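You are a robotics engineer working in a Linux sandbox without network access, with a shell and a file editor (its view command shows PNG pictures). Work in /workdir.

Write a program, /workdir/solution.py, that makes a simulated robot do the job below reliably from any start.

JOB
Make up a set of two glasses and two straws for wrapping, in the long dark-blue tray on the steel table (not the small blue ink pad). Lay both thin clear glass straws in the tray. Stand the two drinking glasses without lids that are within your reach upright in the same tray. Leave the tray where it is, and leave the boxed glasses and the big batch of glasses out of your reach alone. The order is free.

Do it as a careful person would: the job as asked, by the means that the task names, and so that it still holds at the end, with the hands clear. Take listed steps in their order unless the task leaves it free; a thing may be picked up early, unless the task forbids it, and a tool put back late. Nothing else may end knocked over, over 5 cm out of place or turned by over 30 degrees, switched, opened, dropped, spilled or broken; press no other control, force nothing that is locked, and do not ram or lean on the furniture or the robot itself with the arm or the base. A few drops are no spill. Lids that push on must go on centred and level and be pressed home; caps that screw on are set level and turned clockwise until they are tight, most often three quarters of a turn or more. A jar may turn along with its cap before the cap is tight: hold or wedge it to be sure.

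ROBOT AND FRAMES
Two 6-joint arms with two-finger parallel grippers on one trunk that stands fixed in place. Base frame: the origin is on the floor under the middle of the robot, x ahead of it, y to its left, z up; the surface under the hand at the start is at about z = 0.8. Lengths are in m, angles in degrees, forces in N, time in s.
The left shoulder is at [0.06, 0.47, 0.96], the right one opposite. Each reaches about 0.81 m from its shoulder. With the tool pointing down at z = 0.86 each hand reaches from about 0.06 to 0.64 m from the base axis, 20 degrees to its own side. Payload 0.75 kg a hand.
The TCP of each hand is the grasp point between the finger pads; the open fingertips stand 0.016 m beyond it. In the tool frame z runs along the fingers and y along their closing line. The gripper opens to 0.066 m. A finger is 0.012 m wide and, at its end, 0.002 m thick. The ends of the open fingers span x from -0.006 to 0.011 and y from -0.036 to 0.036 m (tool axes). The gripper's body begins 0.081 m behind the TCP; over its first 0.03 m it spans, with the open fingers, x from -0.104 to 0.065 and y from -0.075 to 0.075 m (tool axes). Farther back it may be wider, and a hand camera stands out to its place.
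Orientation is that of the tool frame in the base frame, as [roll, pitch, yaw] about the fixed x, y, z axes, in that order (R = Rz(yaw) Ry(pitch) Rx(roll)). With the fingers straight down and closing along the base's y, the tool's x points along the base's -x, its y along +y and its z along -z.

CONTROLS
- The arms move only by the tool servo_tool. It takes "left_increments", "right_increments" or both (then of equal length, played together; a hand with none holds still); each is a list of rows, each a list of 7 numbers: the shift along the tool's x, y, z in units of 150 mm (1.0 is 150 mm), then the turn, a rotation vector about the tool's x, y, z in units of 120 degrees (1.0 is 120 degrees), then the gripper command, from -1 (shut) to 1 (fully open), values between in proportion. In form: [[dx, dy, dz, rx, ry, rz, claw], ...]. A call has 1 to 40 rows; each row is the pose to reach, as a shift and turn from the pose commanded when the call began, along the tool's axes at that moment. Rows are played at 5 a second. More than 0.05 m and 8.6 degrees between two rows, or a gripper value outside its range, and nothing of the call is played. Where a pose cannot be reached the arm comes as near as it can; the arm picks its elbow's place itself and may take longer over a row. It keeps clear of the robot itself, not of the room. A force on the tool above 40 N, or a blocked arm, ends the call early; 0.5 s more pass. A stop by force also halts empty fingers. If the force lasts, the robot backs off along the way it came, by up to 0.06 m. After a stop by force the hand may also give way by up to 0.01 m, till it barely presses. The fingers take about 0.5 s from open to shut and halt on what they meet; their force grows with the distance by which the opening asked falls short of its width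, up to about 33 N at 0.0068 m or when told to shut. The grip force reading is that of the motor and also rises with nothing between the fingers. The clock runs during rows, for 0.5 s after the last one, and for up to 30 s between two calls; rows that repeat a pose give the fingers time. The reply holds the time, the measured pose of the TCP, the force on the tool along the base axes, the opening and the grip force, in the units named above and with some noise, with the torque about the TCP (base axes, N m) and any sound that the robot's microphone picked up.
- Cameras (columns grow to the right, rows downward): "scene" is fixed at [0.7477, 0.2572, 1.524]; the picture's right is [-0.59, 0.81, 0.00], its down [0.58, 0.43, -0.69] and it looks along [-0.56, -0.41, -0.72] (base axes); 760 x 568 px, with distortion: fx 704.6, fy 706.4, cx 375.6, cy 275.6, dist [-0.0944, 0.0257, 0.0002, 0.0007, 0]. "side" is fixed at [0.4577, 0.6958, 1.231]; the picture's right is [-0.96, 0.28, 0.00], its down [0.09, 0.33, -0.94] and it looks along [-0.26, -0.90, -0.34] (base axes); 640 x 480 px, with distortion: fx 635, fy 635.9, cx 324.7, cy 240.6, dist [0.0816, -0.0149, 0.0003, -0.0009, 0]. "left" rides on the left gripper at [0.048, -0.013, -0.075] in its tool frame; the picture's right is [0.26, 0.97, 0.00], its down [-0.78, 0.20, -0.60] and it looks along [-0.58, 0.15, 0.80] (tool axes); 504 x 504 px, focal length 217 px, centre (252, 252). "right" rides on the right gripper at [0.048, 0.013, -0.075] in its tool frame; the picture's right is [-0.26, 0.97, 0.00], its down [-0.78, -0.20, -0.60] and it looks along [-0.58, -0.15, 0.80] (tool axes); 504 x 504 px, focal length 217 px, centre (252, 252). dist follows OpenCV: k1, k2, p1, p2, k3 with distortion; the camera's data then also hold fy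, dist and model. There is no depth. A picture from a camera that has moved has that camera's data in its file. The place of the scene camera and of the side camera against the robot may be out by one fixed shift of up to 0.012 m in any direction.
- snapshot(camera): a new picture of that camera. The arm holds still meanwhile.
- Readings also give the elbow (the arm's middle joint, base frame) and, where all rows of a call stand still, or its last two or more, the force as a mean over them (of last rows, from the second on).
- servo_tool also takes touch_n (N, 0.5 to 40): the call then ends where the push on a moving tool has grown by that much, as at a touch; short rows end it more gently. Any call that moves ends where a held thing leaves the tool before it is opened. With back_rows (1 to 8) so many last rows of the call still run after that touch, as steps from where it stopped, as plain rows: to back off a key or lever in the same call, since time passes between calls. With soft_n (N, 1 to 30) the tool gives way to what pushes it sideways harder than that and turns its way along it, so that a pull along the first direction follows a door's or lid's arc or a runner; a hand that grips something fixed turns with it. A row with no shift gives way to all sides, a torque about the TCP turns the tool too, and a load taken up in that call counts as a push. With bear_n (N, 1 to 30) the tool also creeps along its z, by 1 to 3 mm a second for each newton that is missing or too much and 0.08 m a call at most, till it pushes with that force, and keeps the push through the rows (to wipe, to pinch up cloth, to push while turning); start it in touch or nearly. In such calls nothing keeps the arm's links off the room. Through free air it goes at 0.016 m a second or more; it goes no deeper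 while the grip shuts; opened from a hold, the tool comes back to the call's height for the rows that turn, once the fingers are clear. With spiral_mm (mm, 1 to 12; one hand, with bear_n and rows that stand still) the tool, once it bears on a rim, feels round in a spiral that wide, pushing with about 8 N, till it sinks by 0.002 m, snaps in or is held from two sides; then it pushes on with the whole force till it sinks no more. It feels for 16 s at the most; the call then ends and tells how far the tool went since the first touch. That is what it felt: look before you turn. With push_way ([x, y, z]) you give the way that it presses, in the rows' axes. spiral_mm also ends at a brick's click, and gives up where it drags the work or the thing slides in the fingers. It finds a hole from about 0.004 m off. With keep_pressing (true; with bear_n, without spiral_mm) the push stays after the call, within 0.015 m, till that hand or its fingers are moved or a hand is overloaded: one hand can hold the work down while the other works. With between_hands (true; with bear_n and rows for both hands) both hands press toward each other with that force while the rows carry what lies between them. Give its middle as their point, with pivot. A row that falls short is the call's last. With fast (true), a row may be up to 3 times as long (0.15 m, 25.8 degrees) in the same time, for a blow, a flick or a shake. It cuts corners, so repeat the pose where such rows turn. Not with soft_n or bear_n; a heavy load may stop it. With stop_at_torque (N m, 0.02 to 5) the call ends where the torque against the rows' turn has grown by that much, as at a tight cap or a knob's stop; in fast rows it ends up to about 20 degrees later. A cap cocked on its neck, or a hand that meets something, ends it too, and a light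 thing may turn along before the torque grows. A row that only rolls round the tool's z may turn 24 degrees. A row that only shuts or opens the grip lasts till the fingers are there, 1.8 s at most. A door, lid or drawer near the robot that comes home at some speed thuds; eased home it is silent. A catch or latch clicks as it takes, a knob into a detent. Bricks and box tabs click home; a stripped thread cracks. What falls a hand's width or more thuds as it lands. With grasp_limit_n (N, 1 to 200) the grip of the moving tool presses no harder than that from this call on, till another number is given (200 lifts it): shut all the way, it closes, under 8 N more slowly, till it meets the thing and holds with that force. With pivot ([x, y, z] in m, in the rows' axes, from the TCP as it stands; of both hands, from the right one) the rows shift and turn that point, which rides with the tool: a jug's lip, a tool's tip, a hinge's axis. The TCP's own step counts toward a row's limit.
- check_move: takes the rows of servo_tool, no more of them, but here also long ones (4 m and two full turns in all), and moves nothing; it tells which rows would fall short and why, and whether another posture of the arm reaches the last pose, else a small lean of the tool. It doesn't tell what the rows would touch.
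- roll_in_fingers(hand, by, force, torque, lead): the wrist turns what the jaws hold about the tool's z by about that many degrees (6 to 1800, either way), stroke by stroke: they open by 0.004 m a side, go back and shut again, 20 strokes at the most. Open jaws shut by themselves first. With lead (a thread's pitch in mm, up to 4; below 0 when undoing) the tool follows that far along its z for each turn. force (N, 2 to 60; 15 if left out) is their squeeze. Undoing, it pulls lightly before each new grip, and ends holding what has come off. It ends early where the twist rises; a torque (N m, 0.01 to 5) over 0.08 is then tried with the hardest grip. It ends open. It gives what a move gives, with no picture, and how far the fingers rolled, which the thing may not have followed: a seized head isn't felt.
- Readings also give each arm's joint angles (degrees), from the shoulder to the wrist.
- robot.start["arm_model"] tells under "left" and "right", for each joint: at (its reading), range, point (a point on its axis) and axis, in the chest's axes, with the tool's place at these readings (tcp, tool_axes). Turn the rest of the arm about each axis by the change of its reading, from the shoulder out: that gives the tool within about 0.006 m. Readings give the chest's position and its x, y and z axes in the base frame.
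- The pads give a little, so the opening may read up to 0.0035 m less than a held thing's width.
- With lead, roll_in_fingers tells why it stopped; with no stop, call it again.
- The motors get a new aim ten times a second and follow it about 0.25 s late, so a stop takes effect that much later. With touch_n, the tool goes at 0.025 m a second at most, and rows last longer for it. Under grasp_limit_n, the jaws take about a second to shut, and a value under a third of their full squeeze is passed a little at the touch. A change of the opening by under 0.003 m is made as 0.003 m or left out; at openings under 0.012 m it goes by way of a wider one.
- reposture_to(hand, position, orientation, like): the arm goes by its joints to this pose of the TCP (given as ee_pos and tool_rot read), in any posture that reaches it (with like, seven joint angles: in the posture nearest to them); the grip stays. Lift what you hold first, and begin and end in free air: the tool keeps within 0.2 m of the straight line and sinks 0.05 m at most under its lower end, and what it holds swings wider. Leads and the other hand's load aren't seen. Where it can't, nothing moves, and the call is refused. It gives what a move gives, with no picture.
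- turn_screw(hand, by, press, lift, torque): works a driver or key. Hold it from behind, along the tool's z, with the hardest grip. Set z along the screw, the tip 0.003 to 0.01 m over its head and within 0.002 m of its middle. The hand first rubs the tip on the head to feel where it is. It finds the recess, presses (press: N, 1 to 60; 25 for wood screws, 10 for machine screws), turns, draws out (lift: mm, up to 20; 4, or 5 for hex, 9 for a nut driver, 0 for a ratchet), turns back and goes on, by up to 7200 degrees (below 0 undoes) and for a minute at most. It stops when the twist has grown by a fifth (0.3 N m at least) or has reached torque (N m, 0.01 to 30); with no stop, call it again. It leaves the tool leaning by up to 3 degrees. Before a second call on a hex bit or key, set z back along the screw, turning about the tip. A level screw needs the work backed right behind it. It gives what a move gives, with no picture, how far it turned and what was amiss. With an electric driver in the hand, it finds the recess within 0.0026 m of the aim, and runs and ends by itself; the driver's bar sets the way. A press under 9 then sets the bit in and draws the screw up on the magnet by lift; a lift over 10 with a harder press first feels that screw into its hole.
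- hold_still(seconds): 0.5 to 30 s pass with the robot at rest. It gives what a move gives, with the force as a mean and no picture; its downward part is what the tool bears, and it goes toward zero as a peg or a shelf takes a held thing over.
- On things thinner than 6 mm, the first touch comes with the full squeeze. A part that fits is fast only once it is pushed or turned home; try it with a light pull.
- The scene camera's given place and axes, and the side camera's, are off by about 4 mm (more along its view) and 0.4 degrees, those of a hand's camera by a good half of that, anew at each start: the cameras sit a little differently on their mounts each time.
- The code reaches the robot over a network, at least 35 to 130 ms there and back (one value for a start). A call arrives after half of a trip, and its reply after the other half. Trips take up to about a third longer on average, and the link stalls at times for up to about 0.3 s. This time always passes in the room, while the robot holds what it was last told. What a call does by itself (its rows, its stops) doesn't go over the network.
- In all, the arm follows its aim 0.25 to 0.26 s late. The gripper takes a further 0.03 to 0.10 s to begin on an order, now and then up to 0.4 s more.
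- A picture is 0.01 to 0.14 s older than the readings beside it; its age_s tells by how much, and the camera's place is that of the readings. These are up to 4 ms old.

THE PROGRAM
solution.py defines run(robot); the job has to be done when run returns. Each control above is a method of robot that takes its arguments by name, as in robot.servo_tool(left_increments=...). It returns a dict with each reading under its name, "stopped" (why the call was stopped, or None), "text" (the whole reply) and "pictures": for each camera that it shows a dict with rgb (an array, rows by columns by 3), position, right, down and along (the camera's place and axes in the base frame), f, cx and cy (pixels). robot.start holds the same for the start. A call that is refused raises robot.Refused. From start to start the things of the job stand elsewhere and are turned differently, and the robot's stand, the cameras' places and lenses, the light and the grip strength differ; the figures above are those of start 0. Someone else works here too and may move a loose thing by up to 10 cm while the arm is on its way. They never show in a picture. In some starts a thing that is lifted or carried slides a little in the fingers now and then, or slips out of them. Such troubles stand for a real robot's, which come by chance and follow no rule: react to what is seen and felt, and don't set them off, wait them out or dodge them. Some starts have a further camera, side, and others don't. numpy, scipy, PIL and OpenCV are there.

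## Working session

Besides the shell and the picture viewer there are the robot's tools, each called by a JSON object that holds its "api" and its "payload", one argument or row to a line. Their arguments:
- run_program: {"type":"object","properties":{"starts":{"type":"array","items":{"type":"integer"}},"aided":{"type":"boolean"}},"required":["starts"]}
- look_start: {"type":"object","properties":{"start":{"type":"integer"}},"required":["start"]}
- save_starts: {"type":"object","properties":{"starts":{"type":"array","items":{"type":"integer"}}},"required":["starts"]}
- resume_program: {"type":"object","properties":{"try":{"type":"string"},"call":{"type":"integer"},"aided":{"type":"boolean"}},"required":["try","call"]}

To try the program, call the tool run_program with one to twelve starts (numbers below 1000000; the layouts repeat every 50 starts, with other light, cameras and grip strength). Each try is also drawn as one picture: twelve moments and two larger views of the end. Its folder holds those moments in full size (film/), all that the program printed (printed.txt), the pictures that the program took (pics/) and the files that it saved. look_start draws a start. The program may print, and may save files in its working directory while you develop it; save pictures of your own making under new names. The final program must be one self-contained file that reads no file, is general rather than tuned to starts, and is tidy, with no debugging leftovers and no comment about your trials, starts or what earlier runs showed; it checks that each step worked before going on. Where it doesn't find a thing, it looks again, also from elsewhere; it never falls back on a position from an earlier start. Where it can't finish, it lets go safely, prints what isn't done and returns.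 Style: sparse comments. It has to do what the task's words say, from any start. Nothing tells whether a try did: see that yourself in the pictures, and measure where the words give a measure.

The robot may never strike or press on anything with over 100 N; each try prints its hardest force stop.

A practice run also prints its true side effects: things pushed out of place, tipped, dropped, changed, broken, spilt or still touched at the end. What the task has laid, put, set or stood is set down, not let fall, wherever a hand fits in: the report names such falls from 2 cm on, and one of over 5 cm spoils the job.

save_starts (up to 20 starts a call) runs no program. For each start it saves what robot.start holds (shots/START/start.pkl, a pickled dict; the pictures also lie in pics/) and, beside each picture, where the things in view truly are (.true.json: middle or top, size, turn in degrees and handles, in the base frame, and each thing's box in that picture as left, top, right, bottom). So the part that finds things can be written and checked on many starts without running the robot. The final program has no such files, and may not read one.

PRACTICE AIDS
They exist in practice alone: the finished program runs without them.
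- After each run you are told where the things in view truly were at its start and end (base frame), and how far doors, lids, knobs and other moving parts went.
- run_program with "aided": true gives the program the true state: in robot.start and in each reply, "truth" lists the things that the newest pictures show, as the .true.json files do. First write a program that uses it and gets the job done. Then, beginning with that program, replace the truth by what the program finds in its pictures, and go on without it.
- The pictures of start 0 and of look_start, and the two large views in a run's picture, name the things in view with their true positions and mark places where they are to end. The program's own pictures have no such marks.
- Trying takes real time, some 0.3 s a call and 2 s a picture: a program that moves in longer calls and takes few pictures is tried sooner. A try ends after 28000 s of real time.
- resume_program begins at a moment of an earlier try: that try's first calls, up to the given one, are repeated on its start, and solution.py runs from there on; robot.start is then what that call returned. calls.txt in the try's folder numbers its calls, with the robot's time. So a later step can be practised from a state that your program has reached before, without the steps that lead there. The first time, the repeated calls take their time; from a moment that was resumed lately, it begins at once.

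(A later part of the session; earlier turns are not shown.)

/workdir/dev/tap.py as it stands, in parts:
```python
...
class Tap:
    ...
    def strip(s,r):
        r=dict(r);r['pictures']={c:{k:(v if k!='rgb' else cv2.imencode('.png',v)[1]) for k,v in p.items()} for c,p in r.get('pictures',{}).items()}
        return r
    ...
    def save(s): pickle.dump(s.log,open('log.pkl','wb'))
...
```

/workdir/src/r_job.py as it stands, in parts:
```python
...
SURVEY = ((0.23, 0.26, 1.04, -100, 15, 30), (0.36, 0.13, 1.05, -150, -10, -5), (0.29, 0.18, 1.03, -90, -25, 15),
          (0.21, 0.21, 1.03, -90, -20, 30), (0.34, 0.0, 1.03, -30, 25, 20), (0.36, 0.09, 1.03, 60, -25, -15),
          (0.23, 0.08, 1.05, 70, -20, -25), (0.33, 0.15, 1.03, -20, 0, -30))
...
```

View /workdir/dev/ends_036b.png

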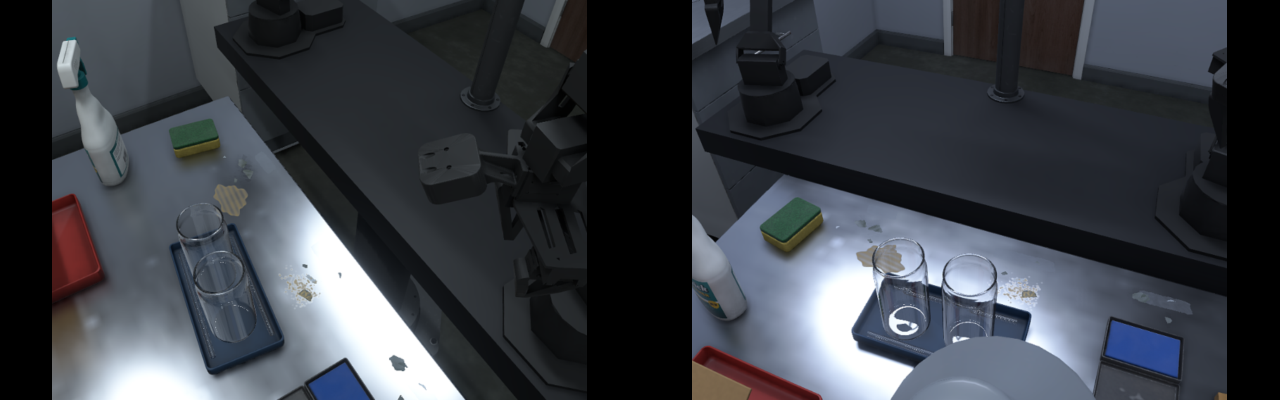

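```bash
cd /workdir && python - <<'E'
from PIL import Image, ImageDraw
L=[(44,'081_left'),(44,'082_scene'),(44,'084_scene'),(44,'148_left'),(44,'149_scene'),(44,'151_scene'),(41,'147_left'),(41,'148_scene'),(41,'150_scene')]
W=Image.new('RGB',(3*568,3*504))
for i,(s,n) in enumerate(L):
    im=Image.open(f'runs/036_start{s}/pics/{n}.png').convert('RGB')
    if 'scene' in n:
        box=(380,200,664,452) if s==44 else (100,290,384,542)
        im=im.crop(box).resize((568,504),Image.LANCZOS)
    im=im.point(lambda v:min(255,int(255*(v/255)**0.7)))
    ImageDraw.Draw(im).text((5,5),f'{s} {n}',fill=(255,255,0))
    W.paste(im,((i%3)*568,(i//3)*504))
W.save('dev/relook_036.png')
E
for s in 40 42 43 46 47 48 49; do echo == $s; ls runs/036_start$s/pics/*.png | xargs -n1 basename | sed 's/.png//' | python -c "
import sys
L=[l.strip() for l in sys.stdin][4:]
out=[];i=0
while i<len(L):
    w=[x[4:] for x in L[i:i+18]]
    n=2 if w[:2]==['scene','side'] else 1
    if w[0]=='scene' and w[n:n+16]==['left']*8+['right']*8: out.append('[SURVEY %s]'%L[i][:3]); i+=n+16
    else: out.append(L[i]); i+=1
print(' '.join(out))"; done
```

```text
== 40
[SURVEY 006] 053_scene 054_left 058_left [SURVEY 073] 117_scene 118_left 119_left 127_left 128_scene 136_left 137_scene 141_scene 142_left 143_left 151_left 152_scene 159_left 160_scene 163_scene 164_left 168_left 171_left [SURVEY 179] 219_scene 220_left 224_left 227_left 229_left 232_left 239_left 242_scene 243_right 248_right 251_right 253_right 258_right 263_right [SURVEY 265]
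== 42
[SURVEY 006] 053_scene 054_left 057_left 067_left 068_scene 077_left 078_scene 081_scene 082_left 083_left 091_left 092_scene 102_left 103_scene 107_scene 108_right 116_right 119_right [SURVEY 127] 170_scene 171_right 176_right 179_right 181_right 185_right 190_right 194_scene 195_left 200_left 203_left 205_left 210_left 214_left [SURVEY 216]
== 43
[SURVEY 006] 053_scene 054_left 056_left 065_left 066_scene 074_left 075_scene 079_scene 080_left [SURVEY 082] 126_scene 127_right 132_right 134_right 137_right 141_right 143_scene 144_right 149_right 152_right 155_right 159_right 163_scene 164_left 169_left 172_left 176_left 181_left 185_scene 186_right 190_right 192_right 197_right 204_right 208_scene 209_left 214_left 217_left 219_left 222_left 227_left 229_scene 230_left 232_left 239_left 240_scene 248_left 249_scene 252_scene 253_left 257_left 260_left 262_left 264_left 270_left 272_scene 273_left 278_left 281_left 283_left 286_left 292_left [SURVEY 294]
== 46
[SURVEY 006] 053_scene 054_right 055_right [SURVEY 058] 103_scene 104_right 108_right 117_right 118_scene 127_right 128_scene 131_scene 132_right 134_right [SURVEY 146] 187_scene 188_right 190_right 197_right 198_scene 205_right 206_scene 209_scene 210_left 216_left 218_left [SURVEY 225] 265_scene 266_left 273_left 275_left 277_left 282_left 286_left 290_scene 291_right 296_right 299_right 301_right 304_right 308_right [SURVEY 311]
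== 47
[SURVEY 006] 053_scene 054_left 058_left [SURVEY 071] 116_scene 117_left 119_left 127_left 128_scene 137_left 138_scene 141_scene 142_left 145_left 153_left 154_scene 163_left 164_scene 167_scene 168_right 174_right 177_right 179_right 183_right 190_right 194_scene 195_left 202_left 205_left 207_left 211_left 216_left [SURVEY 218]
== 48
[SURVEY 006] 053_scene 054_left 056_left 065_left 066_scene 075_left 076_scene 080_scene 081_left 084_left 094_left 095_scene 103_left 104_scene 108_scene 109_right 118_right 120_right 122_right 124_right 130_right 134_scene 135_left 143_left [SURVEY 149] 191_scene 192_left 199_left 201_left 203_left 207_left 211_left [SURVEY 213]
== 49
[SURVEY 006] 053_scene 054_left 057_left 067_left 068_scene 077_left 078_scene 082_scene 083_left 084_left 092_left 093_scene 101_left 102_scene 105_scene 106_left 116_left 118_left 120_left 124_left 130_left 134_scene 135_right 143_right [SURVEY 152] 194_scene 195_left 204_left 208_left 210_left 215_left 221_left [SURVEY 223]
```

View /workdir/dev/relook_036.png

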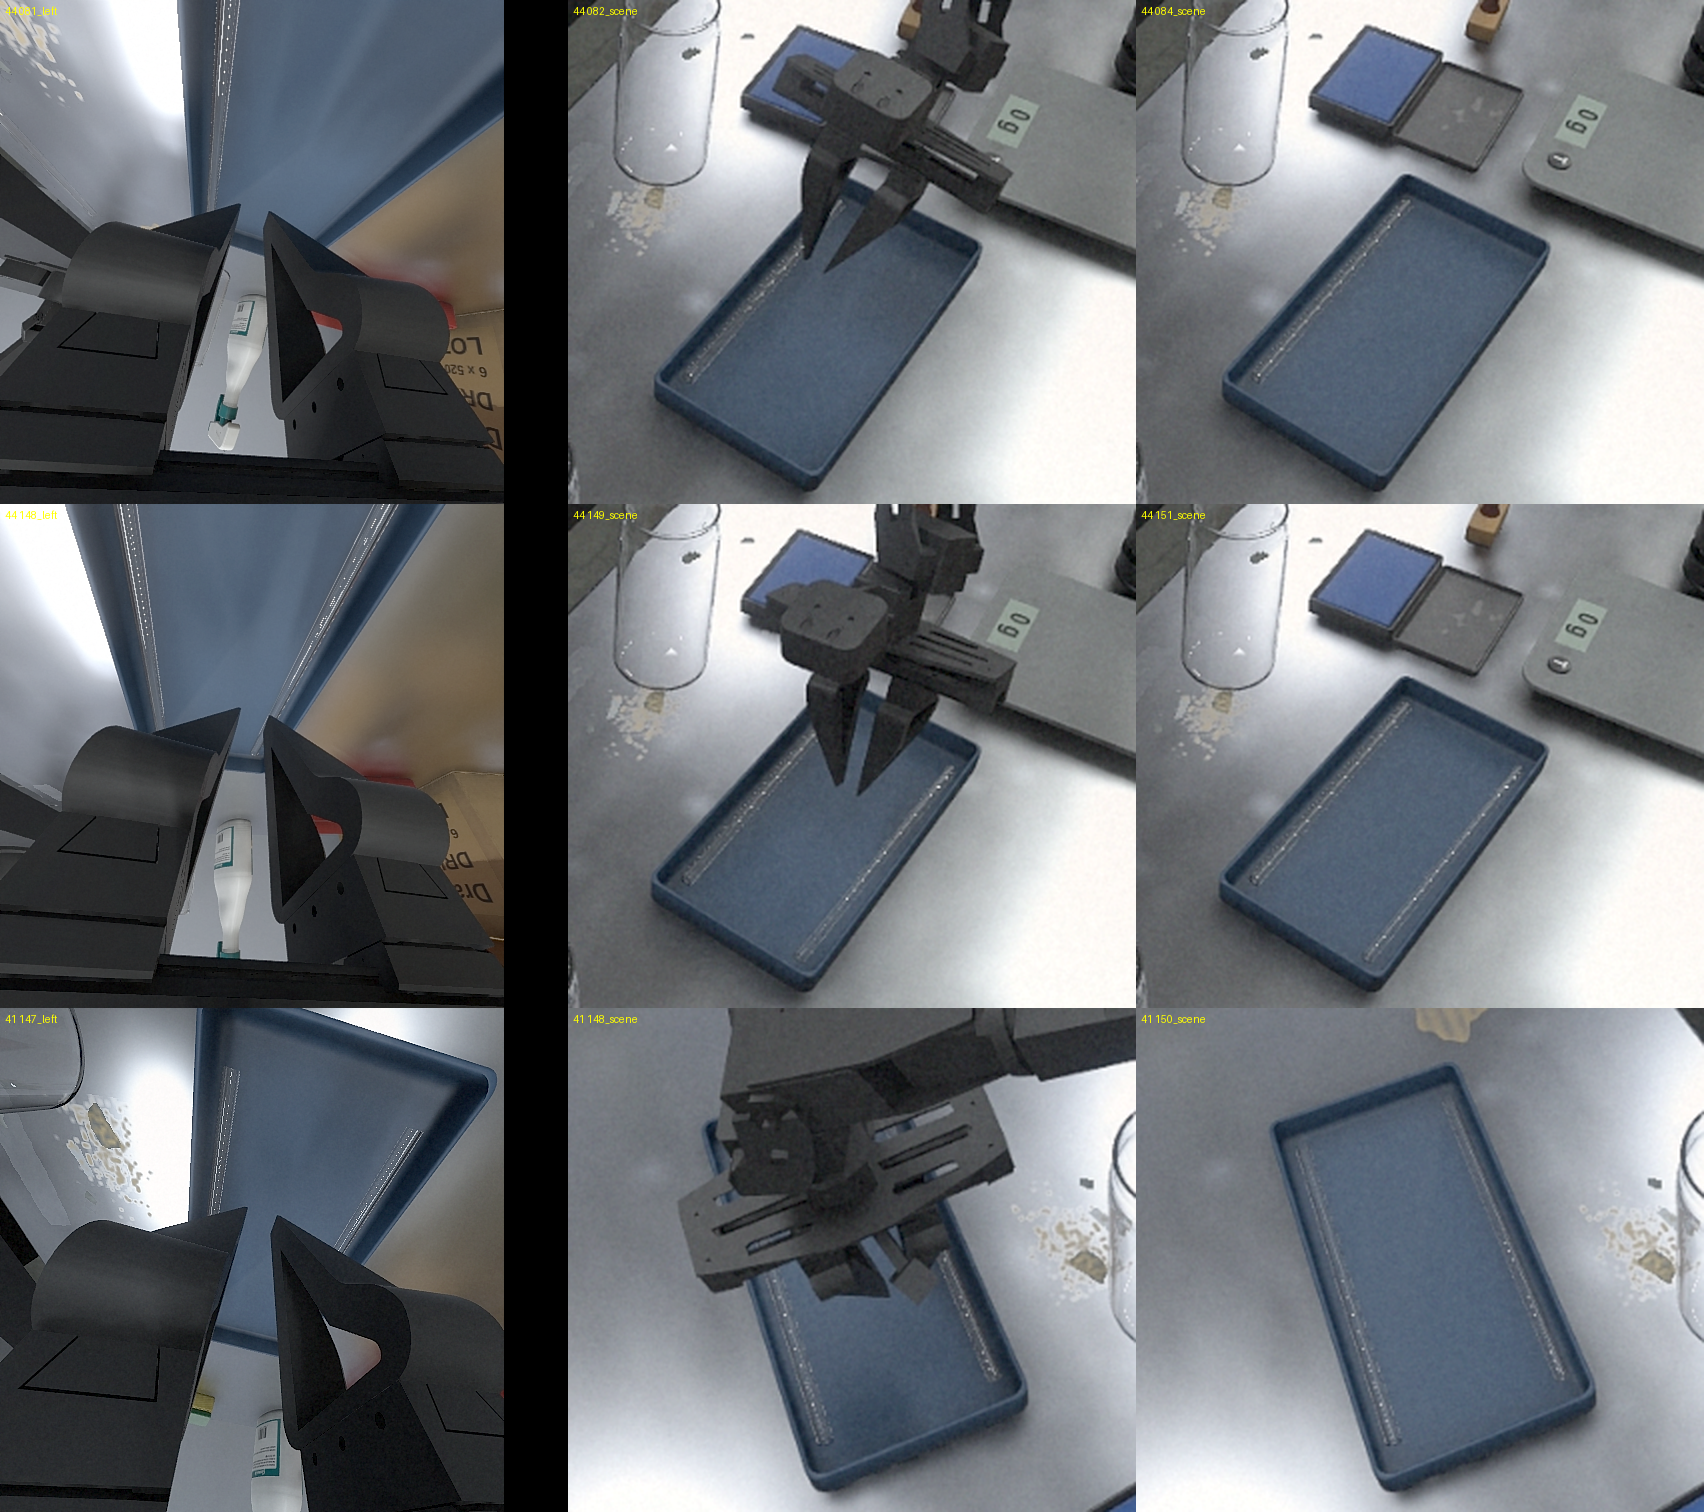

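```bash
cd /workdir && cmp solution.py runs/036_start49/solution.py && echo same; grep -n -E "open\(|truth|pickle|imwrite|\.save" solution.py; python - <<'E'
from PIL import Image, ImageDraw
L=[(40,'058_left','073_scene'),(46,'134_right','146_scene'),(46,'218_left','225_scene'),(47,'058_left','071_scene'),(49,'143_right','152_scene')]
W=Image.new('RGB',(5*400,400+300))
for i,(s,a,b) in enumerate(L):
    for n,size,y in((a,(400,400),0),(b,(400,300),400)):
        im=Image.open(f'runs/036_start{s}/pics/{n}.png').convert('RGB')
        if 'scene' in n: im=im.crop((130,130,690,550))
        im=im.resize(size,Image.LANCZOS).point(lambda v:min(255,int(255*(v/255)**0.75)))
        ImageDraw.Draw(im).text((5,5),f'{s} {n}',fill=(255,255,0))
        W.paste(im,(i*400,y))
W.save('dev/slips_036.png')
E
```

```text
same
```

View /workdir/dev/slips_036.png

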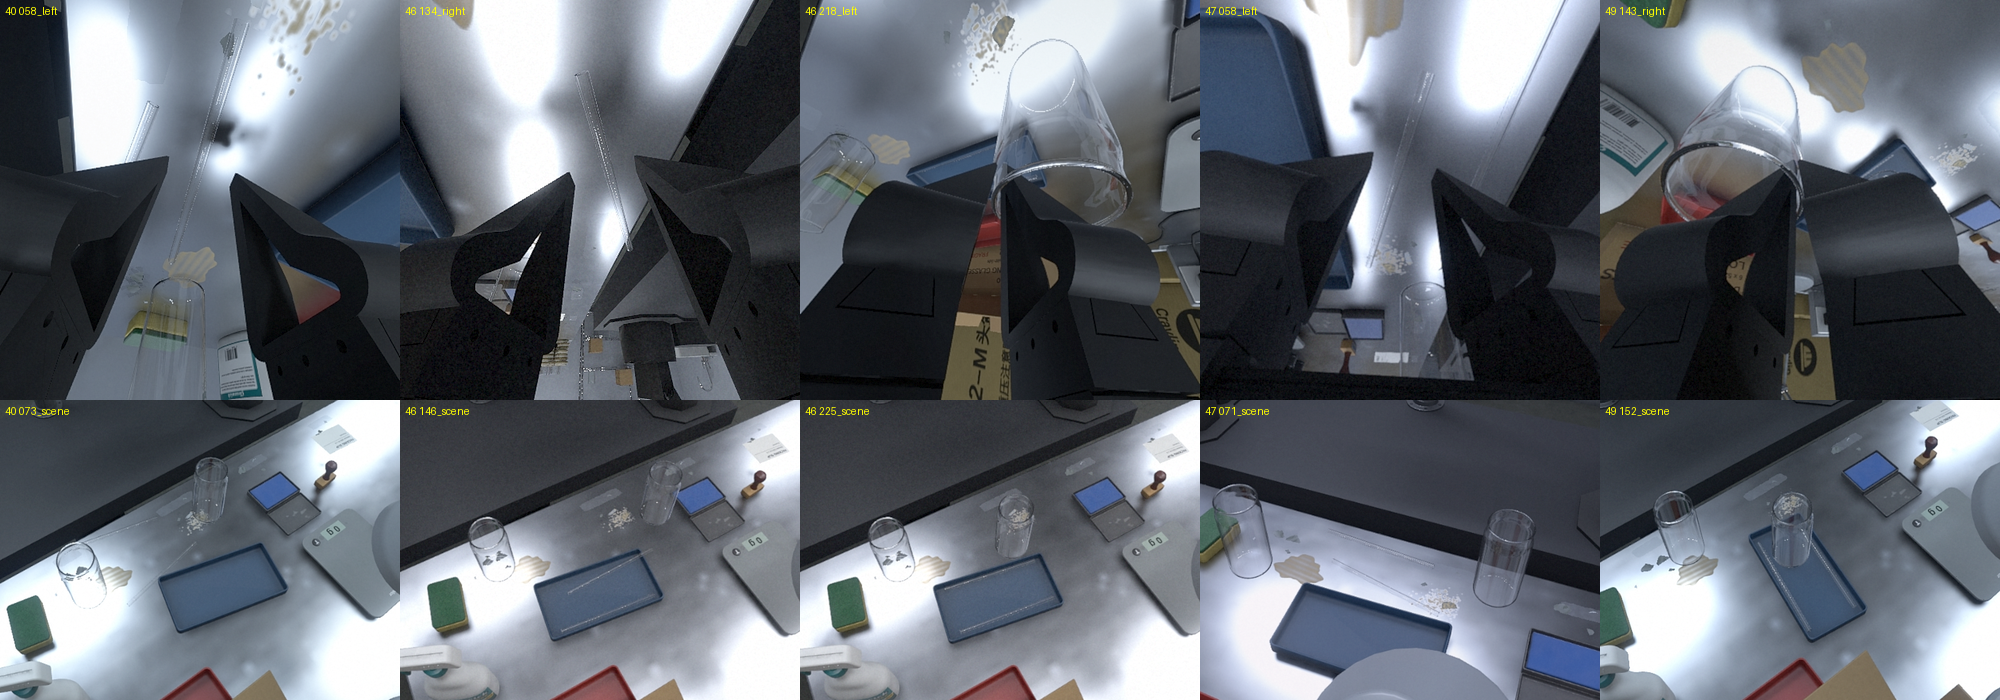

